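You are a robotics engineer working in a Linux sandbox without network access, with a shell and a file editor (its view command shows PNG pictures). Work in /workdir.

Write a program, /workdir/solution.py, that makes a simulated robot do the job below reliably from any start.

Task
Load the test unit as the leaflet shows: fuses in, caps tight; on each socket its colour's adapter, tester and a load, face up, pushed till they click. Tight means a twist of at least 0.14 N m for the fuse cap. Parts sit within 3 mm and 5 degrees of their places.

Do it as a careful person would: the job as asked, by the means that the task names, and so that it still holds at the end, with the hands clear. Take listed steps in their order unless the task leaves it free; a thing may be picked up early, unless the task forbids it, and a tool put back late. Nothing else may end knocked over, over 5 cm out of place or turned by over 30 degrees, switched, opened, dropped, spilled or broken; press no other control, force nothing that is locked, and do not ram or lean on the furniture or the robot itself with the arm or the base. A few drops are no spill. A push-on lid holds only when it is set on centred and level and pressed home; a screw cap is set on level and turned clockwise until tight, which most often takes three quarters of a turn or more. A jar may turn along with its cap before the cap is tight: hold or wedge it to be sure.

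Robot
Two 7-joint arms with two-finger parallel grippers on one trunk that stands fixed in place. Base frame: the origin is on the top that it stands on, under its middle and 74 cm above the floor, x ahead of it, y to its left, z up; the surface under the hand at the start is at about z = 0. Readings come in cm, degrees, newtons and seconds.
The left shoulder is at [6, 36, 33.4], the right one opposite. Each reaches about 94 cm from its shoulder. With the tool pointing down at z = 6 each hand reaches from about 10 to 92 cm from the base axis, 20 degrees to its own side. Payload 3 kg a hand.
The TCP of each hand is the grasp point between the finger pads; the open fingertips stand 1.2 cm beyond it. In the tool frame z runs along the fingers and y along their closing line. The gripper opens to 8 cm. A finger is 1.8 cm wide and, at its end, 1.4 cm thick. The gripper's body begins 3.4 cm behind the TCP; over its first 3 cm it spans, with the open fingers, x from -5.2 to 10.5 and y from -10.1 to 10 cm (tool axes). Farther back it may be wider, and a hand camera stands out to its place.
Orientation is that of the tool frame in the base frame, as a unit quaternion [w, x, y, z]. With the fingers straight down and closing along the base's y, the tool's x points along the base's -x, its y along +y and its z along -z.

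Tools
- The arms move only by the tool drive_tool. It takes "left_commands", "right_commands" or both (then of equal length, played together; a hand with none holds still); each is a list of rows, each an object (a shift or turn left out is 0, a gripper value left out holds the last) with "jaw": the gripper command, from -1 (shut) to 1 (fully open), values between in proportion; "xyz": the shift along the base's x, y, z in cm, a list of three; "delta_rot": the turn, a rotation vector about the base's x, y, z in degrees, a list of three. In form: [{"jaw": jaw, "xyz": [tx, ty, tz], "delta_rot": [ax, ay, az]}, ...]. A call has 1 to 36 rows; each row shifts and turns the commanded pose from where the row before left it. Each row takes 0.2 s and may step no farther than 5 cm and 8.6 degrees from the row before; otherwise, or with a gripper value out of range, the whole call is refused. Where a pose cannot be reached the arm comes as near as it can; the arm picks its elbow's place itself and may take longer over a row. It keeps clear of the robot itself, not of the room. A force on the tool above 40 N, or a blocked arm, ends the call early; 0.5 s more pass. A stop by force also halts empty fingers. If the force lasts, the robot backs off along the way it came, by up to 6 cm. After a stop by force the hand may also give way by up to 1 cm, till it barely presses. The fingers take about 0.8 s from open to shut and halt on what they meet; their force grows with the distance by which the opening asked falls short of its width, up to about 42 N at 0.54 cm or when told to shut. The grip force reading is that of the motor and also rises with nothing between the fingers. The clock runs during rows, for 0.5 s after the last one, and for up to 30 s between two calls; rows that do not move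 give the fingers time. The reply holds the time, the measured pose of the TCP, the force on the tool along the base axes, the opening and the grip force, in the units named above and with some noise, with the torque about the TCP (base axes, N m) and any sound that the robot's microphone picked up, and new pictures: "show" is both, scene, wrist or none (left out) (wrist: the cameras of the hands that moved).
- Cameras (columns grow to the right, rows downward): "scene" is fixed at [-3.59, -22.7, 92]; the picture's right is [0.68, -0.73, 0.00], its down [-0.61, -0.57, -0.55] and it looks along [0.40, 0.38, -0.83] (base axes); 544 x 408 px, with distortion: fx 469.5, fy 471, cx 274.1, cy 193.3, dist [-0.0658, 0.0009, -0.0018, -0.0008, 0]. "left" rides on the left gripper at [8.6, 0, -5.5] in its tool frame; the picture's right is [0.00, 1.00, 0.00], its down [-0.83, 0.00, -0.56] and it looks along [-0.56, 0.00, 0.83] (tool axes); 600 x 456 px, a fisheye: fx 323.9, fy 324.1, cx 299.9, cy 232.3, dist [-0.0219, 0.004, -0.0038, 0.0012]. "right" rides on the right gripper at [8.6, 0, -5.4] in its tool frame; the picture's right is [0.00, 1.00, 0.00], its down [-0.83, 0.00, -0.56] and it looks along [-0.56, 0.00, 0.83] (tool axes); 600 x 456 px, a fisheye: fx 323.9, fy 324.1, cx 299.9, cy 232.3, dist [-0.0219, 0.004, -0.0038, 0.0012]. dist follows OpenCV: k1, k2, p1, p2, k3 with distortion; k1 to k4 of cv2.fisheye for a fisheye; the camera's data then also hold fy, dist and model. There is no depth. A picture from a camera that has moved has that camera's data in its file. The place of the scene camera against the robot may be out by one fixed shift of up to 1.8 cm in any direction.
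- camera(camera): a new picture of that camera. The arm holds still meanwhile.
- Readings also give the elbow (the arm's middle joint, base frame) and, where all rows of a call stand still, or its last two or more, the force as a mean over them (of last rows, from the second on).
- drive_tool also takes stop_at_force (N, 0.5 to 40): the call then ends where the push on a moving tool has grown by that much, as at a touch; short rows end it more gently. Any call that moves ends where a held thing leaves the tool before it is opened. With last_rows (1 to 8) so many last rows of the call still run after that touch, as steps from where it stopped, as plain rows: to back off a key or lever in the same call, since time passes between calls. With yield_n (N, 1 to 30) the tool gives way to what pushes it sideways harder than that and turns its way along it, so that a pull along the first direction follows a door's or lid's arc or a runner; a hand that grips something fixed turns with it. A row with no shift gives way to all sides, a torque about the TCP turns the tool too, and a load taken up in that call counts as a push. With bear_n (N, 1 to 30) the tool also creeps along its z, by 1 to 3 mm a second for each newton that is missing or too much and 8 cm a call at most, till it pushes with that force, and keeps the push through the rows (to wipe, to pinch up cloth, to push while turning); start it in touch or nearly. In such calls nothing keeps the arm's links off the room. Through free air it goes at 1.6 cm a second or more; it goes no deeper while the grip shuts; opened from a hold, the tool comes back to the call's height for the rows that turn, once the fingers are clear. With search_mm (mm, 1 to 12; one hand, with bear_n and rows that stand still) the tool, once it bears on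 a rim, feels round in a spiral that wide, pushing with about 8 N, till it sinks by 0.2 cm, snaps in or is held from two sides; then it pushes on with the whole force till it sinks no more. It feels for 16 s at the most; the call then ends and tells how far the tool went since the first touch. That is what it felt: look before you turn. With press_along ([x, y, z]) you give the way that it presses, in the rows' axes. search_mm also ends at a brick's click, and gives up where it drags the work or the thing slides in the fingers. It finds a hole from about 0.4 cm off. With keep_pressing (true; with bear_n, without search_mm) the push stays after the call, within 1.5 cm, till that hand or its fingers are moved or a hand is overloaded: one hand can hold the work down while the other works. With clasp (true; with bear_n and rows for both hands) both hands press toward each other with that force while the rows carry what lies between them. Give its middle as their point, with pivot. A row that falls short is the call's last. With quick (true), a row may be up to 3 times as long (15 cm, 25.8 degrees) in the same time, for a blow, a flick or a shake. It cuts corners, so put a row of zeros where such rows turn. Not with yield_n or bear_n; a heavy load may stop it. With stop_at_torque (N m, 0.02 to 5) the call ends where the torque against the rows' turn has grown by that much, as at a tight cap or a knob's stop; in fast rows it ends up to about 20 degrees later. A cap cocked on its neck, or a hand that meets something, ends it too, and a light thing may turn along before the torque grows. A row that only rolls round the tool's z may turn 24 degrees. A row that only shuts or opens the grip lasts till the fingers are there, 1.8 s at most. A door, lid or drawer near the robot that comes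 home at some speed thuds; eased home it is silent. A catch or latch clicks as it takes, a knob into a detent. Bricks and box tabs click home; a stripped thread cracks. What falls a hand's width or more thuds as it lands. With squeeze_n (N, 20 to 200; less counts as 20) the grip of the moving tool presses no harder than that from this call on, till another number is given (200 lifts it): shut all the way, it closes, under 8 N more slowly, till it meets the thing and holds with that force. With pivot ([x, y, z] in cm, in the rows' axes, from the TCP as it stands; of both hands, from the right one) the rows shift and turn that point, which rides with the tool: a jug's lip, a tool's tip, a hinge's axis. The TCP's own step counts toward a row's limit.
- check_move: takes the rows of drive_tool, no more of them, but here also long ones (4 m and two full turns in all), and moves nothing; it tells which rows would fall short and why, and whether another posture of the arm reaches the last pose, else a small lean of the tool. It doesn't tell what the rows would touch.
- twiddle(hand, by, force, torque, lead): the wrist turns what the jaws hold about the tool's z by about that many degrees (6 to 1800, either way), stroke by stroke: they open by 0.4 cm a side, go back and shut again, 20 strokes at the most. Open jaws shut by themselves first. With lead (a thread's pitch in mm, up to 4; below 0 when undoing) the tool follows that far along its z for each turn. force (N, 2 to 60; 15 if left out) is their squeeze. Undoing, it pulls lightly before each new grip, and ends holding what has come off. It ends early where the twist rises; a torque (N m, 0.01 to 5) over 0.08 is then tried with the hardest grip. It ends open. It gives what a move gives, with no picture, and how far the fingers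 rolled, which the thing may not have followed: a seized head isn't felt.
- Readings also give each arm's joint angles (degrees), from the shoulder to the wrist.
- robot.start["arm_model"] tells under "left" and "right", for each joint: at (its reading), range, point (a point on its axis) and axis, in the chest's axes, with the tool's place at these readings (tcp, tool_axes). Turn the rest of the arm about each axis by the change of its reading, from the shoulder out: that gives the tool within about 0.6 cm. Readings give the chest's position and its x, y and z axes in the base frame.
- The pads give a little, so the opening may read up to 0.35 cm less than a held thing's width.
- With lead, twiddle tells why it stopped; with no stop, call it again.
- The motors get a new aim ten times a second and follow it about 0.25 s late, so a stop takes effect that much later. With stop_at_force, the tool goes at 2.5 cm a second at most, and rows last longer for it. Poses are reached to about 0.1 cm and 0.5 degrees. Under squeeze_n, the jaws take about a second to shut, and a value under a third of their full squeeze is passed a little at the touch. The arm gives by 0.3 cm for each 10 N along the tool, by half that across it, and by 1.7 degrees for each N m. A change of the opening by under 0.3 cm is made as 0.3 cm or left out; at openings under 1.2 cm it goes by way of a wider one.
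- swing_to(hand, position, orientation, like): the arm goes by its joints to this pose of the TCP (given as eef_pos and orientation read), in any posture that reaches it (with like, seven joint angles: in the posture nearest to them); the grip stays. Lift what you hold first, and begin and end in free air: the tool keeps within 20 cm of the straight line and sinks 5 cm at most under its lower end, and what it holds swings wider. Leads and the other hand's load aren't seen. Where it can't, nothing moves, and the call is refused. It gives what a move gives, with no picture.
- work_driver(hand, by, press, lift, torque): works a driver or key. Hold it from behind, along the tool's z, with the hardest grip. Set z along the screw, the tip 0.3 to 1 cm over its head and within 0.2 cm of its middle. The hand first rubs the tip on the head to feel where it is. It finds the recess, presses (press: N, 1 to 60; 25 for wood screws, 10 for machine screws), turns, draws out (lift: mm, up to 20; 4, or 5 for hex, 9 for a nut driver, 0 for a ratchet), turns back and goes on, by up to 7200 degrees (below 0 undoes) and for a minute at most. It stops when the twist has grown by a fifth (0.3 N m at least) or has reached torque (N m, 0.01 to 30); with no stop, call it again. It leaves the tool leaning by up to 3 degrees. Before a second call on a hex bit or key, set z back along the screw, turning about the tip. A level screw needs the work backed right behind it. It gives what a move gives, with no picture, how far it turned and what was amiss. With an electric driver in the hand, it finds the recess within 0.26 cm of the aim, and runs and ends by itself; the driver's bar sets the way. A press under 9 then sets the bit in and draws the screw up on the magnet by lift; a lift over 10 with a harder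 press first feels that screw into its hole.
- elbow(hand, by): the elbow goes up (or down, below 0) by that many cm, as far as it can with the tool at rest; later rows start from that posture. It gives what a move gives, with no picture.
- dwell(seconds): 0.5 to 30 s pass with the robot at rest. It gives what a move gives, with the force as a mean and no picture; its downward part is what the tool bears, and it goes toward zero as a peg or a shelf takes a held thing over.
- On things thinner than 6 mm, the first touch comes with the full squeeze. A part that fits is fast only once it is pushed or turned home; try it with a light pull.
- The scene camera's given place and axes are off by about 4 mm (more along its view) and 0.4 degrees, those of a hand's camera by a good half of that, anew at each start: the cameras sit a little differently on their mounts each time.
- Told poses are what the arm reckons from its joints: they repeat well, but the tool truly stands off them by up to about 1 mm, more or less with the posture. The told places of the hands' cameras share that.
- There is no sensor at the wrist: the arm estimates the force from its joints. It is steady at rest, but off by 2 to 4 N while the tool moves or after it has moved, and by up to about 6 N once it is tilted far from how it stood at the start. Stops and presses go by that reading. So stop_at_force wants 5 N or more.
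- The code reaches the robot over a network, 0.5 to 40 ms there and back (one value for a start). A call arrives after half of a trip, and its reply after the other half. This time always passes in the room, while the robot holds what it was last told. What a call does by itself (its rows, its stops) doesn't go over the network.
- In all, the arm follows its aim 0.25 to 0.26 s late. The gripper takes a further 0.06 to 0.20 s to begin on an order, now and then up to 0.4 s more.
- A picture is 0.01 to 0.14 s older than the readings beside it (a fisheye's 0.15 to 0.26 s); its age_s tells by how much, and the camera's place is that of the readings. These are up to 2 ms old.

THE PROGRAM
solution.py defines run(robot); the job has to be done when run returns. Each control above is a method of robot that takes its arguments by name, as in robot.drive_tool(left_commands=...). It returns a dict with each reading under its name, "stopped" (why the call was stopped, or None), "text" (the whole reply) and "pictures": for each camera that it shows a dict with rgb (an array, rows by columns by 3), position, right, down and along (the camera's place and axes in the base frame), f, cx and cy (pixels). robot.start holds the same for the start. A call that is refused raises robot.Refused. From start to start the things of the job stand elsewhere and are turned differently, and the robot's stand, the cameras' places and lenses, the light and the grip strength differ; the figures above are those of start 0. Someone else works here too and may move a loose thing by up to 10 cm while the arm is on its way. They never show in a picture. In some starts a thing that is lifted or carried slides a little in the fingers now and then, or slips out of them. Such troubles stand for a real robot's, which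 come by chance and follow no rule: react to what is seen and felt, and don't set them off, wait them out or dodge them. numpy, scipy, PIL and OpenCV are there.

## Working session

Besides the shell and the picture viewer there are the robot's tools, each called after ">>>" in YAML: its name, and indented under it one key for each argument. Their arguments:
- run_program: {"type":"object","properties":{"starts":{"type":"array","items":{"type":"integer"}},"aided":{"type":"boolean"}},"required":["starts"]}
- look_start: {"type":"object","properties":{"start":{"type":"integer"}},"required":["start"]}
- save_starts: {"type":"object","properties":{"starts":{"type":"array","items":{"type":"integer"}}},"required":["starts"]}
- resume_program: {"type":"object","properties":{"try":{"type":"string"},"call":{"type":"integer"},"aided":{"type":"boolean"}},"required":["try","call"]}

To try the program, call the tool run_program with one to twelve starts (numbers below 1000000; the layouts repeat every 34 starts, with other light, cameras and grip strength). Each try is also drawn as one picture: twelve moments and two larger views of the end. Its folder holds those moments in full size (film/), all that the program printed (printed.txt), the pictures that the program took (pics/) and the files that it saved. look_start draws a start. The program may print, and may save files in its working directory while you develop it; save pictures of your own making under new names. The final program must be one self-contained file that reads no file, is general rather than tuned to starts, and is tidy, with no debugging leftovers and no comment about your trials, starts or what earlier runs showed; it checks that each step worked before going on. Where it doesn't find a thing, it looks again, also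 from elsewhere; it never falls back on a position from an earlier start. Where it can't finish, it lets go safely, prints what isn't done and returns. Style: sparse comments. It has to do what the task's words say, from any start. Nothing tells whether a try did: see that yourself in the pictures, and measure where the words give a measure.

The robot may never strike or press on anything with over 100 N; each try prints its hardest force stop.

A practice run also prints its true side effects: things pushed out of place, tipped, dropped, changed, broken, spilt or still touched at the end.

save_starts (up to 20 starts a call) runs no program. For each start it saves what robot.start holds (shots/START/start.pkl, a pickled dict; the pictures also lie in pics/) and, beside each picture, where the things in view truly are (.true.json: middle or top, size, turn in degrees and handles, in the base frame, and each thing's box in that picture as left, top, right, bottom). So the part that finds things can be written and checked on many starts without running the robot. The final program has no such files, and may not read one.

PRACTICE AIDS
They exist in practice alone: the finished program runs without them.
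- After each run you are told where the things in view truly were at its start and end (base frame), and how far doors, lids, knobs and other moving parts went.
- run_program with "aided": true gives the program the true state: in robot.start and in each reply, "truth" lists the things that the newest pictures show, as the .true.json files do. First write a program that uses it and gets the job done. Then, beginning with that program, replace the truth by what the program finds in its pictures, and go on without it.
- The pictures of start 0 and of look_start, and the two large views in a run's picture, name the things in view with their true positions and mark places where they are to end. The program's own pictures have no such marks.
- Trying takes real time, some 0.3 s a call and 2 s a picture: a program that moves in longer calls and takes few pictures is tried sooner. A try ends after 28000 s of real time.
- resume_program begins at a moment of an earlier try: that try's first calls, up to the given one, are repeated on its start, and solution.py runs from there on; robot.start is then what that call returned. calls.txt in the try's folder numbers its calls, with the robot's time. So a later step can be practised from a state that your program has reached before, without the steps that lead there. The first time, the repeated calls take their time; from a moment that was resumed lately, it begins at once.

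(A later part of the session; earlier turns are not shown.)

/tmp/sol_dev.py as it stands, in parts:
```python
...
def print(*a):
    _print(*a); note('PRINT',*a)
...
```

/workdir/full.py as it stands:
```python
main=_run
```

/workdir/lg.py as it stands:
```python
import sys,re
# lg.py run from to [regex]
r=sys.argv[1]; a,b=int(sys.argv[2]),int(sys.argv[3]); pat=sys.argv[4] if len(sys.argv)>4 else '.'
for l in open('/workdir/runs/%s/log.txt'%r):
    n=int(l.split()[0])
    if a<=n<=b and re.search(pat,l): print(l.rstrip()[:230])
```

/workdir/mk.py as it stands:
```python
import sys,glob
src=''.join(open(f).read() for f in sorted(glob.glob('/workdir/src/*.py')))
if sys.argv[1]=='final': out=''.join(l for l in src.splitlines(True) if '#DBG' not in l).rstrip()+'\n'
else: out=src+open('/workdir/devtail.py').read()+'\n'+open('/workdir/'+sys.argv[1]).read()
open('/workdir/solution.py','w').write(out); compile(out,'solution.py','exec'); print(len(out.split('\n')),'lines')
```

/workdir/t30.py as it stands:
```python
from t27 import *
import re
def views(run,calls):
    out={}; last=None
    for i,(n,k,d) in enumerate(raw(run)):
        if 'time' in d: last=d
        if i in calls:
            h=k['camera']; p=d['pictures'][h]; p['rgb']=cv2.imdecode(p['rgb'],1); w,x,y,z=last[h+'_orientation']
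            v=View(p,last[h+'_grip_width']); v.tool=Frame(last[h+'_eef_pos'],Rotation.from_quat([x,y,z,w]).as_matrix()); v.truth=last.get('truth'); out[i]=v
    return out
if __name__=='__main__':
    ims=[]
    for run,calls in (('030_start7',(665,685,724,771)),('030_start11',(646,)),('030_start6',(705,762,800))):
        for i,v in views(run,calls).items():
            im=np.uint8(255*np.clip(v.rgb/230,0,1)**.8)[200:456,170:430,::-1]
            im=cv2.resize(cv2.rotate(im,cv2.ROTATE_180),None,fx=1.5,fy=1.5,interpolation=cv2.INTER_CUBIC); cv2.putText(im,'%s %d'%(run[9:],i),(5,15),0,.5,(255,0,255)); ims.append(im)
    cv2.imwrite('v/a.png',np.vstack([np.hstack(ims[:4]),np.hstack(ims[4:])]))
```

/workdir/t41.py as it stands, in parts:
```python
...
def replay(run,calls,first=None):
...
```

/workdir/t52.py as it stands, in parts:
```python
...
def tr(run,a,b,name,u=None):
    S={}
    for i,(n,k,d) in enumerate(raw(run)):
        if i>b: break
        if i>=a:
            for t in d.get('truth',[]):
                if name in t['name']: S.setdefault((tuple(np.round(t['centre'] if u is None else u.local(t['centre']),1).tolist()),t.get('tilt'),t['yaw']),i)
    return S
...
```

```bash
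cd /workdir && python3 lg.py 043_start70 600 1400 '^\d+ \d+ (?!probe)' | head -110; cat t45.py t41.py
```

```text
604 843 at blue tester [0.07 -0.03 -0.11] snap
609 847 sight 0.83 [0.05 0.01 0.08] -0.03
609 847 seen 0.93 [-0.1 0.01 0.01]
609 847 pick red tester [-22.95 -23.38] 4.04 [-3.5 0 1.1 0 35 0] 3.20 True 0
613 854 low 1 0.91 [0.11 -0.01 0.05] 0.34
613 854 face 1.55
616 858 shut 2.32 -3.47 1.08
620 862 sight 0.77 [0.01 -0.03 0] -0.11
620 862 below 1.00 [-0.1 0.03 0.02] -0.24
620 862 hand [0 0] 0.70
625 870 at red tester [0.01 0.02 -0.08] snap
630 875 sight 0.82 [-0 -0.02 0.02] -0.00
630 875 seen 0.99 [-0.12 0.03 0.03]
630 875 pick yellow tester [-19.89 -18.17] 3.99 [-2.1 0 0.87 0 25 0] 3.20 True 0
634 882 low 1 0.90 [0.14 -0.03 0.09] 0.28
634 882 face 1.45
637 886 shut 2.32 -2.04 0.82
641 890 sight 0.57 [0.02 -0.04 0.05] -0.05
641 890 below 0.99 [-0.11 -0 0.02] 0.10
641 890 hand [0 0] 0.81
646 898 at yellow tester [0.06 -0.01 -0.05] snap
651 902 sight 0.86 [0.01 0.04 0.08] -0.22
651 902 seen 1.00 [-0.12 -0.02 0.04]
651 902 pick load [-3.45 -28.46] 0.92 [-2.4 0 0.5 0 0 0] 4.30 True 0
655 909 low 1 0.94 [0.02 0.08 0.07] -0.38
655 909 face 1.38
658 913 shut 2.72 -2.31 0.51
662 917 sight 0.34 [0.05 -0.06 0.06] 0.00
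662 917 below 0.94 [-0.02 0.02 0.03] -0.04
662 917 hand [1 0] 0.60
667 926 at load [-0.2 -0.05 -0.04] snap
673 932 sight 0.84 [0.04 -0 0.09] -0.01
673 932 seen 0.63 [0.09 0.01 0.01]
673 932 pick load [-21.77 -12.65] 1.73 [-2.4 0 0.7 0 35 0] 4.30 True 0
677 939 low 1 0.87 [0.07 -0.08 0.02] 0.49
677 939 face 1.65
680 943 shut 2.76 -2.39 0.67
684 946 sight 0.65 [0.01 0.04 0.02] -0.06
684 946 below 0.99 [-0.08 -0.05 0.02] 0.11
684 946 hand [0 0] 0.75
689 955 at load [-0.13 -0.03 -0.13] snap
694 959 sight 1.00 [0.06 -0 0.05] -0.03
694 959 seen 0.72 [-0.26 -0.04 0.01]
694 959 pick load [-12.07 -32.64] 8.99 [-1.4 0 0.67 90 25 0] 6.70 False 0
699 973 low 1 0.87 [-0.04 0.15 0.07] -0.38
699 973 face 2.22
702 977 shut 5.12 -1.41 0.68
706 981 put load [-7.5 -22.5] -0.04
710 986 pick load [-9.5 -22.5] 2.54 [-1.7 0 0.51 0 8 0] 4.30 True 0
715 994 low 1 0.90 [0.06 -0.03 0.08] 0.32
715 994 face 1.37
718 999 shut 2.74 -1.67 0.49
723 1004 sight 0.61 [0.03 0.03 0.11] -0.03
723 1004 below 0.84 [-0.04 -0.03 0.01] -0.13
723 1004 hand [0 0] 0.77
728 1011 at load [-0.13 -0.04 -0.1] snap
733 1016 sight 0.85 [0.07 -0.01 0.08] 0.01
733 1016 seen 0.85 [-0.21 0.01 -0.01]
737 1023 low 2 0.67 [0.01 0.02 0.15] -0.57
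737 1023 pick load [2.53 -21.13] 10.15 [-3.2 0 1.5 20 0 0] 5.20 False 0
741 1029 low 1 0.81 [-0.05 -0.01 0.01] 0.34
741 1029 face 1.68
744 1033 shut 2.68 -3.21 1.51
747 1036 put load [-6 -24] -0.04
751 1042 pick load [-8 -24] 2.00 [-2.4 0 0.59 0 15 0] 4.30 True 0
755 1047 low 1 0.53 [0.05 -0.09 0.04] -0.61
755 1047 face 1.16
758 1051 shut 2.74 -2.37 0.51
762 1055 sight 0.43 [0.15 0.01 -0] 0.29
762 1055 below 0.90 [-0.16 -0.01 0.03] -0.16
762 1055 hand [0 0] 0.68
806 1112 put load [-6.27 -23] 29.96
810 1118 pick load [-8 -24] 1.27 [-2.4 0 0.59 0 15 0] 4.30 True 0
814 1124 low 1 0.56 [0.14 0.09 0.04] 0.00
814 1124 face 1.43
817 1128 shut 2.74 -2.39 0.60
821 1133 sight 0.53 [0.1 0.02 0.03] 0.16
821 1133 below 0.65 [0.01 -0.14 -0.01] 0.92
821 1133 hand [1 0] 0.65
865 1188 put load [-6.27 -23] 29.96
869 1194 pick load [-8 -24] 1.27 [-2.4 0 0.59 0 15 0] 4.30 True 0
873 1199 low 1 0.56 [0.05 0.16 0.04] -0.03
873 1199 face 1.39
876 1203 shut 2.74 -2.39 0.60
880 1206 sight 0.49 [0.01 -0.03 0.04] -0.17
880 1206 below 0.94 [-0.43 -0.27 -0.02] 1.72
880 1206 hand [1 0] 0.66
925 1258 put load [-6.27 -23] 29.96
929 1263 pick load [-8 -24] 1.27 [-2.4 0 0.59 0 15 0] 4.30 True 0
933 1269 low 1 0.55 [0.04 0.08 0.04] -0.12
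933 1269 face 1.36
936 1273 shut 2.72 -2.43 0.61
940 1276 sight 0.43 [0.06 0.02 -0.01] 0.05
940 1276 below 0.94 [-0.21 -0.1 -0.01] 0.25
940 1276 hand [0 0] 0.66
984 1330 put load [-6.27 -23] 29.96
988 1336 pick load [-8 -24] 1.27 [-2.4 0 0.59 0 15 0] 4.30 True 0
992 1341 low 1 0.56 [0.06 0.1 0.05] 0.07
992 1341 face 1.37
995 1345 shut 2.72 -2.38 0.60
999 1348 sight 0.43 [0.11 -0 -0.01] 0.08
999 1348 below 0.93 [-0.19 -0.2 0.03] 0.73
999 1348 hand [1 0] 0.68
1043 1402 put load [-6.27 -23] 29.96
1047 1408 PRINT blue channel, load: the load does not go in
1047 1408 pick load [-8 -24] 1.27 [-2.4 0 0.59 0 15 0] 4.30 True 0
1051 1413 low 1 0.56 [0.01 0.11 0.04] 0.46
1051 1413 face 1.35
1054 1417 shut 2.72 -2.42 0.62
1058 1420 sight 0.52 [0.02 -0.04 0.06] -0.01
from t41 import *
def scramble(run):
    L=[l for l in open(f'runs/{run}/log.txt') if 'SURVEY' in l or 'CLOSE' in l]
    a,b=[int(l.split()[0]) for l in L]; T={}
    for i,(n,k,d) in enumerate(raw(run)):
        if i>a:
            for t in d.get('truth',[]):
                if t['name'][:4] in('powe','usb ','load'): T[t['name'],tuple(np.round(t['centre'][:2]))]=t
    arms,u,m,W=replay(run,(a,400))
    return arms,u,m,W[:9],W[9:],list(T.values())
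def crop(v,c,half=4.5,n=200):
    "a pinhole view straight at c"
    z=unit_vector(c-v.camera.origin); x=unit_vector(np.cross(z,(0,0,1))); y=np.cross(z,x)
    g=grid(*[np.linspace(-half,half,n)]*2); P=c+g[...,:1]*y+g[...,1:]*x
    return np.uint8(255*np.clip(cv2.remap(v.rgb,np.float32(v.pixel(P)),None,cv2.INTER_CUBIC)/230,0,1)**.8)[...,::-1].copy()
if __name__=='__main__':
    rows={}
    for run in ('040_start1','040_start2','040_start3','040_start5'):
        S=scramble(run); pickle.dump(S[1:],open(f'det/{run}.pkl','wb')); arms,u,m,V,C,T=S
        for t in T:
            c=np.array(t['centre']); near=sorted([v for v in V+C if v.sees(v.pixel(c[None]))[0]],key=lambda v:np.linalg.norm(v.camera.origin-c))[:2]
            ims=[crop(v,c,4,160) for v in near]; cv2.putText(ims[0],'%s z%.1f %d'%(run[9:],c[2],t['yaw']),(2,12),0,.45,(255,0,255))
            rows.setdefault(t['name'],[]).append(np.hstack(ims))
    for k,ims in rows.items():
        ims+=[ims[0]*0]*(-len(ims)%4); cv2.imwrite('v/%s.png'%k[:3],np.vstack([np.hstack(ims[i:i+4]) for i in range(0,len(ims),4)]))
from t30 import *
class Rb: pass
def replay(run,calls,first=None):
    "room as take_stock would make it from the given camera calls"
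    R=[]
    for i,r in enumerate(raw(run)):
        if i==0: rb=Rb(); rb.start=r[2]
        if r[0]=='camera' and r[1]['camera']!='scene': R.append(i)
        if i>max(calls): break
    V=list(views(run,R[:9]).values())
    u=find_unit(V)[1]; u,m,sup=calibrate(V,u)
    arms=sorted((Arm(rb,s) for s in('left','right')),key=lambda a:np.linalg.norm(a.shoulder-u.origin))
    W=list(views(run,[i for i in R if calls[0]<=i<=calls[1]]).values())
    for v in W: v.camera=v.told@m
    return arms,u,m,W
if __name__=='__main__':
    arms,u,m,W=replay('034_start9',(21,38))
    room=Room(u,arms); corners=u.origin[:2]+((-42,-45),(22,45))
    for p in find_parts(W,'fuse',None,*corners)[:6]: print(p.score,p.middle,u.local(p.middle))
    room.loose=[p.settled(0) for k in('fuse','cap') for p in find_parts(W,k,None,*corners)[:4]]
    room.map_clutter(W); pl=Planner(arms[0],room)
    for p in room.loose[:4]:
        g=pl.grip(p,None); print(p.middle,g)
    h=np.zeros(room.field.shape[:2])
    for l,z in enumerate(room.zs): h[room.field[:,:,l]<0]=z
    im=cv2.applyColorMap(np.uint8(np.clip(h*20,0,255)),cv2.COLORMAP_JET)[::-1,::-1]
    o=ortho(W,room.low[:2],room.low[:2]+np.array(h.shape)*.35-.01,1.5,.35)
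    cv2.imwrite('v/a.png',cv2.resize(np.hstack([im,o]),None,fx=2,fy=2))
```

```bash
cd /workdir && python3 mk.py full.py >/dev/null; cat t30.py | head -40; python3 lg.py 043_start70 1047 1700 '^\d+ \d+ (?!probe)' | tail -32; cat > t62.py <<'E'
from t52 import *
run='043_start70'
arms,u,m,_=replay(run,(0,40))
print(tr(run,740,1400,'load',u))
V=views(run,{741,755,814,873})
ims=[]
for i,v in V.items():
    v.camera=v.told@m
    ims.append(cv2.rotate(np.uint8(255*np.clip(v.rgb/230,0,1)**.8)[...,::-1],cv2.ROTATE_180))
cv2.imwrite('v/a.png',np.vstack([np.hstack(ims[:2]),np.hstack(ims[2:])]))
E
python3 t62.py
```

```text
from t27 import *
import re
def views(run,calls):
    out={}; last=None
    for i,(n,k,d) in enumerate(raw(run)):
        if 'time' in d: last=d
        if i in calls:
            h=k['camera']; p=d['pictures'][h]; p['rgb']=cv2.imdecode(p['rgb'],1); w,x,y,z=last[h+'_orientation']
            v=View(p,last[h+'_grip_width']); v.tool=Frame(last[h+'_eef_pos'],Rotation.from_quat([x,y,z,w]).as_matrix()); v.truth=last.get('truth'); out[i]=v
    return out
if __name__=='__main__':
    ims=[]
    for run,calls in (('030_start7',(665,685,724,771)),('030_start11',(646,)),('030_start6',(705,762,800))):
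        for i,v in views(run,calls).items():
            im=np.uint8(255*np.clip(v.rgb/230,0,1)**.8)[200:456,170:430,::-1]
            im=cv2.resize(cv2.rotate(im,cv2.ROTATE_180),None,fx=1.5,fy=1.5,interpolation=cv2.INTER_CUBIC); cv2.putText(im,'%s %d'%(run[9:],i),(5,15),0,.5,(255,0,255)); ims.append(im)
    cv2.imwrite('v/a.png',np.vstack([np.hstack(ims[:4]),np.hstack(ims[4:])]))
1117 1494 sight 0.46 [0.01 -0.04 0.01] 0.03
1117 1494 below 0.90 [-0.19 -0.33 0.03] 2.16
1117 1494 hand [0 0] 0.67
1161 1548 put load [-6.27 -23] 29.96
1165 1553 pick load [-8 -24] 1.27 [-2.4 0 0.59 0 15 0] 4.30 True 0
1169 1559 low 1 0.55 [0.09 0.07 0.04] -0.03
1169 1559 face 1.38
1172 1563 shut 2.76 -2.42 0.54
1176 1565 sight 0.46 [0.16 -0.03 0.06] 0.12
1176 1565 below 0.93 [-0.24 -0.43 0.01] 3.18
1176 1565 hand [-5 0] 0.63
1178 1567 put load [-6.27 -23] 29.96
1182 1572 pick load [-8 -24] 1.27 [-2.4 0 0.59 0 15 0] 4.30 True 0
1186 1578 low 1 0.57 [0.07 0.13 0.03] 0.17
1186 1578 face 1.41
1189 1582 shut 2.76 -2.38 0.59
1193 1584 sight 0.38 [0.1 0.03 0.06] -0.11
1193 1584 below 0.93 [-0.06 -0.45 0.02] 3.33
1193 1584 hand [0 0] 0.67
1238 1640 put load [-6.27 -23] 29.96
1242 1646 pick load [-8 -24] 1.27 [-2.4 0 0.59 0 15 0] 4.30 True 0
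1246 1651 low 1 0.92 [0.54 0.09 0.07] -0.02
1246 1651 face 1.37
1249 1655 shut 2.72 -2.40 0.65
1253 1658 sight 0.47 [0.02 -0.08 0.08] 0.03
1253 1658 below 0.93 [-0.2 -0.45 0.01] 3.21
1253 1658 hand [0 0] 0.70
1258 1666 at load [-0.03 0.07 -0.17] snap
1263 1670 sight 0.83 [0.04 -0 0.06] 0.02
1263 1670 seen 0.99 [-0.24 -0.05 0.01]
1264 1672 PRINT The test unit is loaded.
1264 1672 PRINT end t=1671.7 cpu=73 calls=1264
{((-12.2, 3.7, 3.1), 90, -90.0): 740, ((-12.2, -3.8, 3.1), 91, -90.0): 740, ((3.1, -21.1, 1.0), 90, -89.0): 740, ((3.4, -20.3, 1.0), 90, -69.0): 744, ((3.4, -20.4, 11.3), 90, -69.0): 745, ((-6.9, -24.0, 11.3), 90, -91.0): 746, ((-6.8, -24.0, 2.1), 90, -91.0): 748, ((-6.9, -24.1, 1.0), 90, -91.0): 749, ((-6.8, -24.1, 1.0), 90, -90.0): 758, ((-4.7, -24.1, 12.5), 90, -90.0): 760, ((-2.6, -11.3, 12.0), 90, -90.0): 761, ((-13.2, -11.3, 5.7), 90, -90.0): 763, ((-13.3, -11.3, 3.2), 90, -90.0): 764, ((-13.3, -11.3, 3.1), 89, -90.0): 765, ((-12.4, -11.2, 3.2), 90, -90.0): 766, ((-12.9, -11.2, 3.3), 90, -90.0): 767, ((-12.4, -11.2, 3.3), 90, -90.0): 768, ((-13.0, -11.2, 3.2), 89, -90.0): 769, ((-12.4, -11.1, 3.2), 89, -90.0): 770, ((-13.0, -11.1, 3.0), 90, -90.0): 771, ((-12.4, -11.1, 3.0), 90, -90.0): 772, ((-12.9, -11.2, 3.0), 90, -90.0): 773, ((-12.4, -11.2, 3.0), 90, -90.0): 774, ((-12.9, -11.4, 3.1), 90, -90.0): 775, ((-12.5, -11.3, 3.1), 90, -90.0): 776, ((-12.9, -11.3, 3.2), 90, -90.0): 777, ((-12.5, -11.4, 3.2), 90, -90.0): 778, ((-12.9, -11.1, 3.3), 90, -90.0): 779, ((-12.4, -11.1, 3.3), 89, -90.0): 780, ((-12.9, -11.0, 3.1), 89, -90.0): 781, ((-12.4, -11.0, 3.1), 90, -90.0): 782, ((-12.5, -11.1, 3.0), 90, -90.0): 784, ((-12.9, -11.4, 2.9), 90, -90.0): 785, ((-12.5, -11.3, 2.9), 90, -90.0): 786, ((-12.9, -11.5, 3.1), 90, -90.0): 787, ((-12.5, -11.5, 3.1), 89, -90.0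): 788, ((-12.9, -11.3, 3.3), 90, -90.0): 789, ((-12.5, -11.4, 3.3), 90, -90.0): 790, ((-12.9, -11.3, 3.5), 90, -90.0): 791, ((-12.5, -11.3, 3.4), 89, -90.0): 792, ((-12.9, -11.1, 3.3), 89, -90.0): 793, ((-12.4, -11.0, 3.2), 89, -90.0): 794, ((-12.9, -11.0, 3.0), 90, -90.0): 795, ((-12.4, -11.0, 3.0), 90, -90.0): 796, ((-12.9, -11.3, 2.8), 90, -90.0): 797, ((-12.5, -11.2, 2.8), 90, -90.0): 798, ((-12.9, -11.5, 3.0), 90, -90.0): 799, ((-12.5, -11.5, 2.9), 89, -90.0): 800, ((-12.9, -11.5, 3.3), 90, -90.0): 801, ((-12.5, -11.5, 3.2), 89, -90.0): 802, ((-13.2, -11.3, 3.1), 90, -90.0): 803, ((-11.7, -11.3, 12.4), 89, -90.0): 804, ((-5.2, -22.4, 12.4), 90, -60.0): 805, ((-7.0, -23.4, 2.2), 90, -60.0): 807, ((-7.0, -23.4, 1.0), 90, -60.0): 808, ((-7.0, -23.3, 1.0), 90, -60.0): 817, ((-5.2, -22.2, 12.4), 90, -60.0): 819, ((-2.6, -11.3, 11.9), 90, -90.0): 820, ((-13.2, -11.4, 5.7), 90, -89.0): 822, ((-13.2, -11.5, 3.2), 90, -89.0): 823, ((-12.9, -11.5, 3.2), 90, -89.0): 824, ((-12.4, -11.4, 3.1), 90, -89.0): 825, ((-12.9, -11.4, 3.3), 90, -89.0): 826, ((-12.4, -11.4, 3.3), 90, -89.0): 827, ((-12.8, -11.4, 3.2), 90, -89.0): 828, ((-12.4, -11.3, 3.2), 90, -89.0): 829, ((-12.9, -11.3, 3.1), 90, -89.0): 830, ((-12.4, -11.3, 3.0), 90, -89.0): 831, ((-12.9, -11.4, 3.0), 90, -89.0): 832, ((-12.4, -11.4, 3.0), 90, -89.0): 833, ((-12.9, -11.5, 3.0), 90, -89.0): 834, ((-12.5, -11.5, 3.0), 90, -89.0): 835, ((-12.8, -11.5, 3.2), 90, -89.0): 836, ((-12.5, -11.6, 3.2), 90, -89.0): 837, ((-12.9, -11.3, 3.4), 90, -89.0): 838, ((-12.5, -11.3, 3.3), 90, -89.0): 839, ((-12.9, -11.3, 3.2), 90, -89.0): 840, ((-12.4, -11.2, 3.1), 90, -89.0): 841, ((-12.8, -11.2, 2.9), 90, -89.0): 842, ((-12.5, -11.3, 2.9), 90, -89.0): 843, ((-12.8, -11.6, 2.9), 90, -89.0): 844, ((-12.5, -11.6, 2.9), 90, -89.0): 845, ((-12.9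, -11.7, 3.1), 90, -89.0): 846, ((-12.5, -11.6, 3.1), 90, -89.0): 847, ((-12.8, -11.5, 3.3), 90, -89.0): 848, ((-12.5, -11.5, 3.3), 90, -89.0): 849, ((-12.8, -11.4, 3.5), 90, -89.0): 850, ((-12.4, -11.4, 3.4), 90, -89.0): 851, ((-12.9, -11.2, 3.3), 90, -89.0): 852, ((-12.4, -11.2, 3.3), 90, -89.0): 853, ((-12.9, -11.2, 3.0), 90, -89.0): 854, ((-12.4, -11.2, 3.0), 90, -89.0): 855, ((-12.8, -11.4, 2.9), 90, -89.0): 856, ((-12.5, -11.4, 2.9), 90, -89.0): 857, ((-12.8, -11.6, 3.0), 90, -89.0): 858, ((-12.8, -11.7, 3.2), 90, -89.0): 860, ((-12.5, -11.6, 3.3), 90, -89.0): 861, ((-13.1, -11.4, 3.2), 90, -89.0): 862, ((-11.6, -11.3, 12.4), 90, -89.0): 863, ((-5.2, -22.4, 12.3), 90, -60.0): 864, ((-7.1, -23.4, 2.2), 90, -60.0): 866, ((-7.1, -23.4, 1.0), 90, -60.0): 867, ((-7.1, -23.2, 1.0), 90, -60.0): 876, ((-5.4, -22.2, 12.3), 90, -60.0): 878, ((-2.7, -11.3, 11.9), 90, -90.0): 879, ((-13.6, -11.7, 5.6), 90, -89.0): 881, ((-13.6, -11.7, 3.1), 90, -89.0): 882, ((-13.5, -11.6, 3.1), 90, -89.0): 883, ((-13.4, -11.6, 3.1), 90, -89.0): 884, ((-13.4, -11.6, 3.3), 90, -89.0): 885, ((-13.3, -11.6, 3.2), 89, -89.0): 886, ((-13.3, -11.5, 3.2), 90, -89.0): 888, ((-13.4, -11.5, 3.1), 90, -89.0): 889, ((-13.3, -11.5, 3.0), 90, -89.0): 890, ((-13.4, -11.6, 3.0), 90, -89.0): 891, ((-13.3, -11.7, 2.9), 90, -89.0): 892, ((-13.4, -11.7, 3.1), 90, -89.0): 893, ((-13.3, -11.8, 3.0), 90, -89.0): 894, ((-13.4, -11.8, 3.2), 90, -89.0): 895, ((-13.3, -11.8, 3.1), 90, -89.0): 896, ((-13.3, -11.5, 3.4), 90, -89.0): 897, ((-13.3, -11.6, 3.3), 90, -89.0): 898, ((-13.4, -11.3, 3.1), 90, -89.0): 899, ((-13.3, -11.4, 3.1), 90, -89.0): 900, ((-13.4, -11.5, 2.9), 90, -89.0): 901, ((-13.3, -11.5, 2.9), 90, -89.0): 902, ((-13.4, -11.8, 2.9), 90, -89.0): 903, ((-13.3, -11.8, 2.9), 90, -89.0): 904, ((-13.3, -11.9,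 3.2), 90, -89.0): 905, ((-13.3, -12.0, 3.2), 90, -89.0): 906, ((-13.3, -11.8, 3.3), 90, -89.0): 907, ((-13.4, -11.6, 3.4), 90, -89.0): 909, ((-13.3, -11.7, 3.4), 90, -89.0): 910, ((-13.4, -11.4, 3.3), 90, -88.0): 911, ((-13.3, -11.4, 3.3), 90, -88.0): 912, ((-13.4, -11.4, 3.0), 90, -89.0): 913, ((-13.3, -11.4, 2.9), 90, -89.0): 914, ((-13.3, -11.6, 2.9), 90, -89.0): 915, ((-13.4, -11.9, 3.0), 90, -89.0): 917, ((-13.3, -11.9, 3.0), 90, -89.0): 918, ((-13.4, -11.9, 3.3), 90, -89.0): 919, ((-12.2, -11.6, 12.4), 90, -88.0): 922, ((-12.1, -11.5, 12.3), 90, -88.0): 923, ((-7.0, -23.5, 2.2), 90, -60.0): 926, ((-7.1, -23.5, 1.0), 90, -60.0): 927, ((-5.3, -22.3, 12.3), 90, -60.0): 938, ((-2.6, -11.3, 11.8), 90, -90.0): 939, ((-13.5, -11.3, 5.6), 90, -90.0): 941, ((-13.5, -11.3, 3.1), 90, -90.0): 942, ((-13.3, -11.3, 3.1), 90, -90.0): 943, ((-13.3, -11.4, 3.2), 90, -90.0): 946, ((-13.3, -11.2, 3.1), 90, -90.0): 949, ((-13.3, -11.3, 3.0), 90, -90.0): 950, ((-13.2, -11.3, 2.9), 90, -90.0): 951, ((-12.8, -11.3, 2.9), 90, -90.0): 952, ((-13.1, -11.5, 3.0), 90, -90.0): 953, ((-12.8, -11.5, 3.0), 90, -90.0): 954, ((-13.2, -11.5, 3.1), 90, -90.0): 955, ((-12.8, -11.5, 3.1), 90, -89.0): 956, ((-13.3, -11.2, 3.2), 90, -90.0): 957, ((-12.8, -11.3, 3.2), 90, -90.0): 958, ((-13.2, -11.1, 3.1), 90, -90.0): 959, ((-12.8, -11.1, 3.0), 89, -90.0): 960, ((-13.2, -11.2, 2.9), 90, -90.0): 961, ((-12.8, -11.2, 2.8), 90, -90.0): 962, ((-13.2, -11.5, 2.8), 90, -90.0): 963, ((-12.8, -11.4, 2.8), 90, -90.0): 964, ((-13.2, -11.6, 3.0), 90, -90.0): 965, ((-12.8, -11.6, 3.1), 90, -90.0): 966, ((-13.2, -11.5, 3.2), 90, -90.0): 967, ((-12.8, -11.5, 3.3), 90, -90.0): 968, ((-13.2, -11.3, 3.3), 90, -90.0): 969, ((-12.7, -11.4, 3.4), 90, -90.0): 970, ((-13.2, -11.1, 3.2), 90, -90.0): 971, ((-12.8, -11.1, 3.2),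 90, -90.0): 972, ((-13.2, -11.1, 3.0), 90, -90.0): 973, ((-13.1, -11.1, 2.9), 89, -90.0): 974, ((-13.1, -11.3, 2.8), 90, -90.0): 975, ((-13.2, -11.6, 2.9), 90, -90.0): 978, ((-13.2, -11.6, 3.2), 90, -90.0): 979, ((-12.8, -11.6, 3.2), 90, -90.0): 980, ((-11.9, -11.4, 12.4), 90, -90.0): 982, ((-5.4, -22.5, 12.3), 90, -60.0): 983, ((-7.1, -23.3, 1.0), 90, -60.0): 995, ((-5.3, -22.2, 12.4), 90, -60.0): 997, ((-2.7, -11.3, 11.8), 90, -90.0): 998, ((-13.4, -11.5, 5.7), 90, -89.0): 1000, ((-13.4, -11.5, 3.2), 90, -89.0): 1001, ((-13.1, -11.5, 3.0), 90, -89.0): 1002, ((-12.7, -11.5, 3.1), 90, -89.0): 1003, ((-13.1, -11.5, 3.3), 90, -89.0): 1004, ((-12.7, -11.5, 3.3), 89, -89.0): 1005, ((-13.1, -11.4, 3.3), 90, -89.0): 1006, ((-12.7, -11.4, 3.2), 90, -89.0): 1007, ((-13.2, -11.4, 3.0), 90, -89.0): 1008, ((-12.8, -11.3, 3.0), 89, -89.0): 1009, ((-13.1, -11.5, 3.0), 89, -89.0): 1010, ((-12.8, -11.5, 2.9), 89, -89.0): 1011, ((-13.1, -11.6, 3.0), 90, -89.0): 1012, ((-13.1, -11.7, 3.2), 90, -90.0): 1014, ((-12.8, -11.6, 3.1), 89, -90.0): 1015, ((-13.2, -11.4, 3.4), 90, -89.0): 1016, ((-12.8, -11.4, 3.3), 90, -89.0): 1017, ((-13.1, -11.2, 3.1), 90, -89.0): 1018, ((-12.7, -11.3, 3.1), 90, -89.0): 1019, ((-13.2, -11.4, 2.9), 90, -89.0): 1020, ((-13.1, -11.6, 2.9), 90, -89.0): 1022, ((-13.1, -11.6, 2.8), 90, -89.0): 1023, ((-13.1, -11.8, 3.1), 90, -89.0): 1024, ((-12.7, -11.8, 3.0), 90, -89.0): 1025, ((-13.2, -11.6, 3.3), 90, -89.0): 1026, ((-12.8, -11.6, 3.3), 90, -89.0): 1027, ((-13.1, -11.5, 3.4), 90, -90.0): 1028, ((-12.8, -11.5, 3.4), 90, -89.0): 1029, ((-13.1, -11.2, 3.3), 90, -89.0): 1030, ((-12.8, -11.2, 3.2), 89, -89.0): 1031, ((-13.1, -11.3, 3.0), 90, -89.0): 1032, ((-12.8, -11.3, 2.9), 90, -89.0): 1033, ((-13.2, -11.5, 2.8), 89, -89.0): 1034, ((-12.8, -11.4, 2.8), 90, -89.0):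 1035, ((-13.1, -11.7, 3.0), 90, -89.0): 1036, ((-13.1, -11.7, 2.9), 90, -89.0): 1037, ((-13.2, -11.8, 3.3), 90, -90.0): 1038, ((-12.8, -11.7, 3.2), 89, -89.0): 1039, ((-12.0, -11.5, 12.3), 90, -89.0): 1041, ((-5.3, -22.5, 12.3), 90, -60.0): 1042, ((-7.1, -23.4, 2.2), 90, -59.0): 1044, ((-7.1, -23.4, 1.0), 90, -59.0): 1054, ((-5.3, -22.3, 12.4), 90, -59.0): 1056, ((-2.6, -11.2, 11.9), 90, -90.0): 1057, ((-13.4, -11.6, 5.8), 90, -88.0): 1059, ((-13.4, -11.6, 3.2), 90, -88.0): 1060, ((-13.2, -11.6, 3.2), 90, -88.0): 1061, ((-12.8, -11.6, 3.1), 90, -88.0): 1062, ((-13.1, -11.6, 3.4), 90, -88.0): 1063, ((-12.8, -11.5, 3.3), 90, -88.0): 1064, ((-13.2, -11.5, 3.3), 90, -88.0): 1065, ((-12.8, -11.5, 3.2), 90, -88.0): 1066, ((-13.1, -11.5, 3.1), 90, -88.0): 1067, ((-12.8, -11.4, 3.1), 90, -88.0): 1068, ((-13.1, -11.6, 3.1), 90, -88.0): 1069, ((-12.8, -11.5, 3.0), 89, -88.0): 1070, ((-13.1, -11.7, 3.1), 90, -88.0): 1071, ((-12.8, -11.7, 3.1), 89, -88.0): 1072, ((-13.1, -11.7, 3.2), 90, -88.0): 1073, ((-12.8, -11.7, 3.2), 89, -88.0): 1074, ((-13.2, -11.5, 3.4), 90, -88.0): 1075, ((-12.8, -11.5, 3.4), 89, -88.0): 1076, ((-13.2, -11.3, 3.2), 89, -88.0): 1077, ((-12.7, -11.3, 3.2), 90, -88.0): 1078, ((-13.2, -11.5, 3.0), 90, -88.0): 1079, ((-12.8, -11.5, 2.9), 90, -88.0): 1080, ((-13.1, -11.7, 3.0), 90, -88.0): 1081, ((-12.8, -11.7, 3.0), 90, -88.0): 1082, ((-13.2, -11.9, 3.2), 90, -88.0): 1083, ((-12.8, -11.8, 3.1), 90, -88.0): 1084, ((-13.1, -11.7, 3.3), 90, -88.0): 1085, ((-12.8, -11.7, 3.4), 90, -88.0): 1086, ((-13.1, -11.6, 3.5), 90, -88.0): 1087, ((-12.8, -11.6, 3.4), 90, -88.0): 1088, ((-13.2, -11.3, 3.4), 90, -88.0): 1089, ((-12.7, -11.4, 3.3), 90, -88.0): 1090, ((-13.1, -11.3, 3.0), 90, -88.0): 1091, ((-12.8, -11.3, 3.0), 89, -88.0): 1092, ((-13.2, -11.6, 2.9), 90, -88.0): 1093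, ((-12.8, -11.6, 2.8), 90, -88.0): 1094, ((-13.2, -11.9, 3.0), 90, -88.0): 1095, ((-13.1, -11.9, 2.9), 90, -88.0): 1096, ((-13.2, -11.9, 3.3), 90, -88.0): 1097, ((-12.8, -11.8, 3.3), 89, -88.0): 1098, ((-12.0, -11.6, 12.4), 90, -88.0): 1100, ((-5.3, -22.5, 12.4), 90, -60.0): 1101, ((-7.1, -23.4, 2.1), 90, -60.0): 1103, ((-7.1, -23.3, 1.0), 90, -61.0): 1113, ((-5.3, -22.2, 12.4), 90, -61.0): 1115, ((-13.4, -11.8, 5.7), 90, -89.0): 1118, ((-13.2, -11.8, 3.1), 89, -88.0): 1120, ((-12.8, -11.7, 3.0), 89, -88.0): 1121, ((-13.0, -11.7, 3.3), 90, -88.0): 1122, ((-12.8, -11.8, 3.2), 90, -88.0): 1123, ((-13.2, -11.6, 3.1), 89, -88.0): 1124, ((-12.8, -11.6, 3.1), 89, -88.0): 1125, ((-12.8, -11.6, 3.0), 90, -88.0): 1127, ((-13.1, -11.8, 3.0), 90, -88.0): 1128, ((-13.1, -11.9, 3.0), 90, -88.0): 1130, ((-12.8, -11.8, 3.0), 90, -88.0): 1131, ((-12.8, -11.8, 3.2), 89, -88.0): 1133, ((-13.2, -11.6, 3.3), 89, -88.0): 1134, ((-12.8, -11.5, 3.3), 89, -88.0): 1135, ((-13.2, -11.5, 3.2), 90, -88.0): 1136, ((-13.2, -11.5, 2.9), 90, -88.0): 1138, ((-12.8, -11.6, 2.8), 89, -88.0): 1139, ((-13.2, -11.9, 2.9), 90, -88.0): 1140, ((-13.1, -11.8, 2.9), 90, -88.0): 1141, ((-13.2, -12.0, 3.1), 90, -88.0): 1142, ((-13.2, -11.9, 3.0), 89, -88.0): 1143, ((-12.8, -11.8, 3.3), 90, -88.0): 1145, ((-13.2, -11.7, 3.4), 90, -88.0): 1146, ((-12.8, -11.5, 3.2), 89, -88.0): 1149, ((-12.8, -11.4, 2.9), 89, -88.0): 1151, ((-13.2, -11.7, 2.8), 89, -88.0): 1152, ((-12.9, -11.7, 2.7), 89, -88.0): 1153, ((-13.2, -12.0, 2.9), 90, -88.0): 1155, ((-13.2, -12.0, 3.2), 90, -88.0): 1156, ((-12.8, -12.0, 3.2), 89, -88.0): 1157, ((-13.4, -11.8, 3.1), 90, -88.0): 1158, ((-11.9, -11.7, 12.4), 90, -88.0): 1159, ((-5.3, -22.4, 12.3), 90, -61.0): 1160, ((-6.9, -23.5, 2.2), 90, -60.0): 1162, ((-5.3, -22.3, 12.5), 90, -60.0): 1174,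 ((-2.6, -11.2, 12.0), 90, -90.0): 1175, ((-2.6, -11.2, 11.8), 90, -90.0): 1192, ((-13.4, -11.9, 5.6), 90, -87.0): 1194, ((-13.4, -11.9, 3.2), 90, -87.0): 1195, ((-13.2, -11.9, 3.1), 90, -87.0): 1196, ((-12.8, -11.8, 3.0), 89, -87.0): 1197, ((-12.9, -11.9, 3.3), 90, -87.0): 1198, ((-12.8, -11.8, 3.2), 89, -86.0): 1199, ((-12.9, -11.7, 3.3), 90, -87.0): 1200, ((-12.8, -11.7, 3.1), 89, -87.0): 1201, ((-12.9, -11.7, 3.1), 89, -87.0): 1202, ((-12.8, -11.7, 2.9), 89, -87.0): 1203, ((-12.9, -11.8, 3.0), 90, -86.0): 1204, ((-12.8, -11.8, 2.9), 90, -86.0): 1205, ((-12.9, -12.0, 3.0), 89, -87.0): 1206, ((-12.8, -11.9, 3.0), 89, -87.0): 1207, ((-12.9, -11.9, 3.2), 90, -87.0): 1208, ((-12.9, -11.9, 3.1), 90, -87.0): 1209, ((-13.0, -11.7, 3.4), 90, -87.0): 1210, ((-12.9, -11.7, 3.2), 89, -87.0): 1211, ((-12.9, -11.6, 3.1), 90, -87.0): 1212, ((-12.8, -11.6, 3.1), 90, -87.0): 1213, ((-12.9, -11.7, 3.0), 90, -87.0): 1214, ((-12.8, -11.6, 2.9), 90, -86.0): 1215, ((-12.9, -11.9, 2.9), 90, -87.0): 1216, ((-12.9, -12.0, 2.9), 90, -87.0): 1217, ((-12.9, -12.1, 3.1), 90, -87.0): 1218, ((-12.9, -12.1, 3.1), 89, -87.0): 1219, ((-12.9, -12.0, 3.3), 90, -87.0): 1220, ((-12.9, -12.0, 3.2), 89, -87.0): 1221, ((-12.9, -11.8, 3.4), 90, -87.0): 1222, ((-12.9, -11.8, 3.3), 89, -87.0): 1223, ((-13.0, -11.6, 3.2), 89, -87.0): 1224, ((-12.8, -11.6, 3.1), 89, -87.0): 1225, ((-12.9, -11.5, 3.0), 90, -87.0): 1226, ((-12.7, -11.5, 2.9), 90, -87.0): 1227, ((-13.0, -11.8, 2.9), 90, -87.0): 1228, ((-12.9, -11.8, 2.8), 90, -87.0): 1229, ((-13.1, -12.1, 2.9), 90, -86.0): 1230, ((-12.8, -12.0, 2.9), 89, -87.0): 1231, ((-13.0, -12.1, 3.3), 90, -87.0): 1232, ((-12.8, -12.1, 3.2), 89, -87.0): 1233, ((-13.4, -11.9, 3.1), 90, -87.0): 1234, ((-11.9, -11.8, 12.4), 90, -87.0): 1235, ((-11.8, -11.8, 12.4), 90, -86.0): 1236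, ((-5.2, -22.5, 12.4), 90, -60.0): 1237, ((-7.1, -23.5, 2.2), 90, -60.0): 1239, ((-5.4, -22.3, 12.3), 90, -60.0): 1251, ((-3.2, -11.2, 11.8), 90, -90.0): 1252, ((-14.0, -12.0, 5.7), 90, -87.0): 1254, ((-14.0, -12.0, 3.2), 90, -87.0): 1255, ((-13.7, -12.0, 3.2), 90, -87.0): 1256, ((-12.3, -11.8, 3.0), 89, -86.0): 1258, ((-12.2, -11.3, 3.3), 90, -90.0): 1259, ((-12.2, -11.3, 3.0), 91, -90.0): 1260}
```

View /workdir/v/a.png

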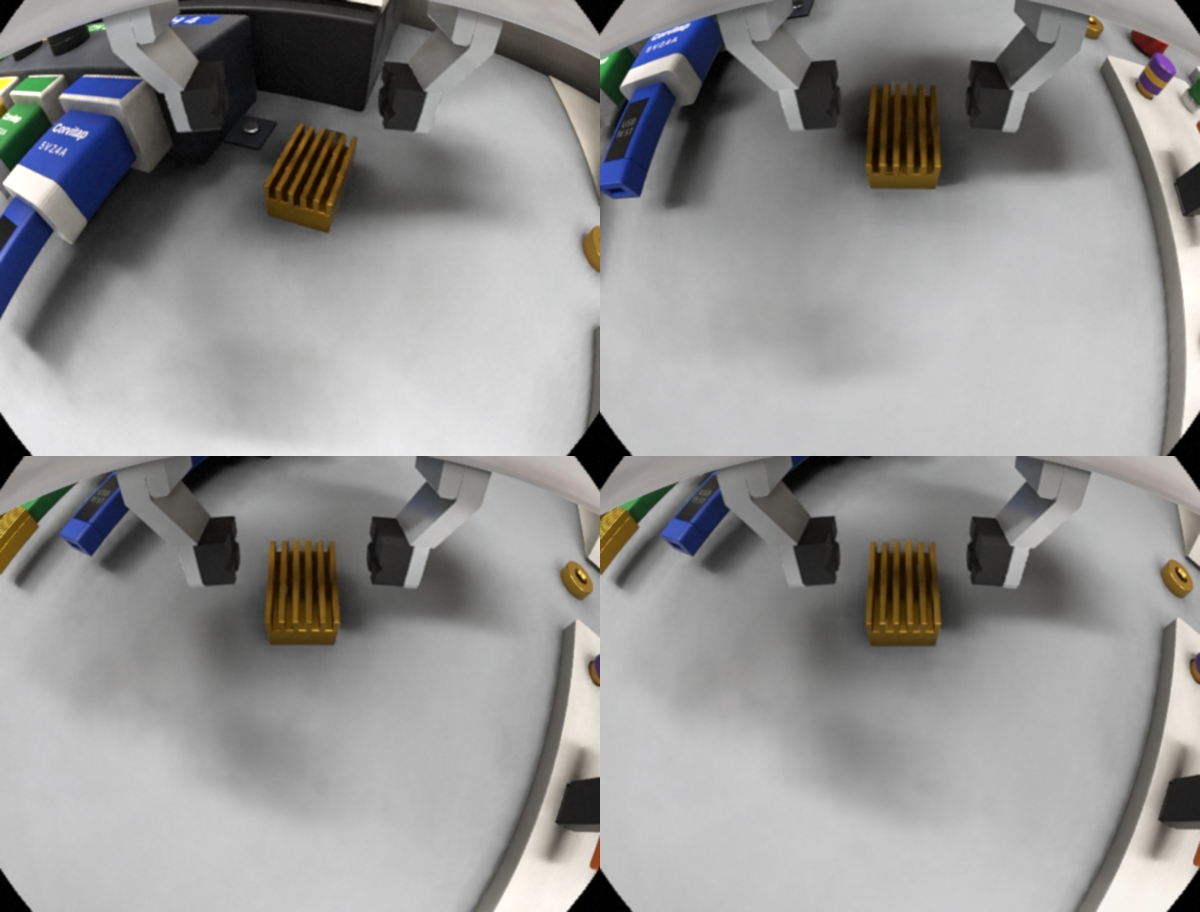

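```bash
cd /workdir && cat t27.py | head -12; grep -h " low " runs/04[1-3]_start*/log.txt | awk '{s=$5; b=int(s*10); h[b]++} END{for(k=0;k<=10;k++) print k/10, h[k]}'; cat > t63.py <<'E'
from t52 import *
import glob,os,sys
rows=[]
for run in sorted(os.path.basename(p) for p in glob.glob('runs/04[23]_start*')):
    L=[l.split() for l in open(f'runs/{run}/log.txt')]
    picks=[]
    for i,l in enumerate(L):
        if l[2]=='low' and l[3]=='1' and float(l[4])<0.8:
            j=max(k for k in range(i) if L[k][2]=='pick'); picks.append((int(l[0]),float(l[4]),' '.join(L[j][3:5]),L[j][-1]))
    if picks: print(run,[(p[0],p[1],p[2].split('[')[0],p[3]) for p in picks])
E
python3 t63.py | cut -c1-330
```

```text
from ld import *
import pickle
def raw(run):
    f=open(f'/workdir/runs/{run}/rec.pkl','rb')
    while True:
        try: n,k,d=pickle.load(f)
        except EOFError: return
        yield n,k,d
def yaw(d,h):
    w,x,y,z=d[h+'_orientation']; return Rotation.from_matrix(Rotation.from_quat([x,y,z,w]).as_matrix()@DOWN).as_euler('ZYX',degrees=True)[0]
if __name__=='__main__':
  for run in sys.argv[1:]:
0 8
0.1 5
0.2 8
0.3 5
0.4 15
0.5 36
0.6 36
0.7 118
0.8 350
0.9 520
1 26
042_start41 [(217, 0.78, 'cap ', '0'), (704, 0.54, 'yellow adapter', '0')]
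042_start42 [(112, 0.67, 'cap ', '0'), (726, 0.75, 'red tester', '0')]
042_start43 [(42, 0.76, 'fuse ', '0'), (78, 0.78, 'fuse ', '0'), (82, 0.77, 'fuse ', '0'), (206, 0.73, 'cap ', '0'), (752, 0.02, 'load ', '0')]
042_start44 [(101, 0.63, 'cap ', '0'), (429, 0.79, 'yellow adapter', '0'), (667, 0.72, 'load ', '0'), (696, 0.76, 'load ', '0'), (714, 0.78, 'load ', '0')]
042_start45 [(287, 0.56, 'cap ', '0'), (514, 0.71, 'yellow adapter', '0'), (721, 0.0, 'load ', '0'), (793, 0.26, 'load ', '0')]
042_start50 [(100, 0.61, 'cap ', '0'), (193, 0.75, 'cap ', '0'), (660, 0.02, 'blue tester', '0'), (828, 0.79, 'load ', '0')]
042_start57 [(79, 0.77, 'fuse ', '0'), (212, 0.72, 'cap ', '0'), (396, 0.7, 'cap ', '0')]
042_start58 [(43, 0.76, 'fuse ', '0'), (108, 0.75, 'cap ', '0'), (284, 0.77, 'cap ', '0'), (393, 0.54, 'cap ', '0'), (717, 0.77, 'load ', '0')]
042_start60 [(108, 0.42, 'fuse ', '0'), (162, 0.44, 'cap ', '0'), (304, 0.58, 'cap ', '0'), (673, 0.76, 'blue adapter', '0')]
042_start62 [(26, 0.79, 'fuse ', '0'), (187, 0.77, 'cap ', '0'), (572, 0.15, 'blue adapter', '0'), (754, 0.55, 'load ', '0')]
042_start65 [(98, 0.62, 'cap ', '0'), (572, 0.25, 'blue adapter', '0'), (609, 0.43, 'blue adapter', '0'), (762, 0.71, 'load ', '0')]
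043_start68 [(112, 0.77, 'fuse ', '0'), (130, 0.63, 'cap ', '0'), (219, 0.58, 'cap ', '0'), (312, 0.58, 'cap ', '0'), (414, 0.62, 'cap ', '0'), (526, 0.79, 'load ', '0'), (540, 0.72, 'green adapter', '0'), (610, 0.7, 'blue adapter', '0')]
043_start69 [(26, 0.78, 'fuse ', '0'), (64, 0.57, 'fuse ', '0'), (83, 0.75, 'fuse ', '0'), (377, 0.57, 'cap ', '0'), (504, 0.78, 'green adapter', '0'), (560, 0.78, 'blue adapter', '0'), (727, 0.62, 'load ', '0')]
043_start70 [(24, 0.79, 'fuse ', '0'), (755, 0.53, 'load ', '0'), (814, 0.56, 'load ', '0'), (873, 0.56, 'load ', '0'), (933, 0.55, 'load ', '0'), (992, 0.56, 'load ', '0'), (1051, 0.56, 'load ', '0'), (1110, 0.56, 'load ', '0'), (1169, 0.55, 'load ', '0'), (1186, 0.57, 'load ', '0')]
043_start71 [(25, 0.69, 'fuse ', '0'), (45, 0.63, 'fuse ', '0'), (65, 0.76, 'fuse ', '0'), (84, 0.77, 'fuse ', '0'), (99, 0.61, 'fuse ', '0'), (302, 0.78, 'cap ', '0'), (394, 0.64, 'cap ', '0'), (486, 0.76, 'red adapter', '0'), (580, 0.78, 'green adapter', '0'), (846, 0.02, 'load ', '0')]
043_start73 [(98, 0.76, 'cap ', '0'), (190, 0.74, 'cap ', '0'), (378, 0.76, 'cap ', '0'), (534, 0.41, 'yellow adapter', '0'), (772, 0.79, 'load ', '0')]
043_start78 [(113, 0.73, 'fuse ', '0'), (131, 0.57, 'cap ', '0'), (308, 0.67, 'cap ', '0'), (400, 0.54, 'cap ', '0'), (489, 0.76, 'red adapter', '0'), (511, 0.78, 'green adapter', '0'), (591, 0.23, 'blue adapter', '0'), (784, 0.77, 'load ', '0'), (843, 0.47, 'load ', '0')]
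043_start80 [(24, 0.78, 'fuse ', '0'), (80, 0.66, 'fuse ', '0'), (301, 0.6, 'cap ', '0')]
043_start81 [(42, 0.79, 'fuse ', '0'), (96, 0.53, 'cap ', '0'), (188, 0.51, 'cap ', '0'), (285, 0.27, 'cap ', '0'), (342, 0.44, 'cap ', '0'), (435, 0.65, 'cap ', '0'), (551, 0.79, 'red adapter', '0'), (804, 0.79, 'load ', '0'), (878, 0.54, 'load ', '0')]
043_start82 [(105, 0.75, 'cap ', '0'), (193, 0.73, 'cap ', '0'), (285, 0.4, 'cap ', '0'), (319, 0.4, 'cap ', '0')]
043_start92 [(24, 0.78, 'fuse ', '0'), (43, 0.79, 'fuse ', '0'), (86, 0.75, 'fuse ', '0'), (211, 0.77, 'cap ', '0'), (304, 0.5, 'cap ', '0'), (509, 0.78, 'green adapter', '0'), (756, 0.79, 'load ', '0')]
043_start94 [(207, 0.47, 'cap ', '0'), (350, 0.78, 'cap ', '0'), (443, 0.7, 'cap ', '0'), (531, 0.09, 'cap ', '0'), (642, 0.78, 'red adapter', '0')]
043_start99 [(63, 0.74, 'fuse ', '0'), (99, 0.77, 'cap ', '0'), (275, 0.7, 'cap ', '0'), (777, 0.71, 'load ', '0')]
```

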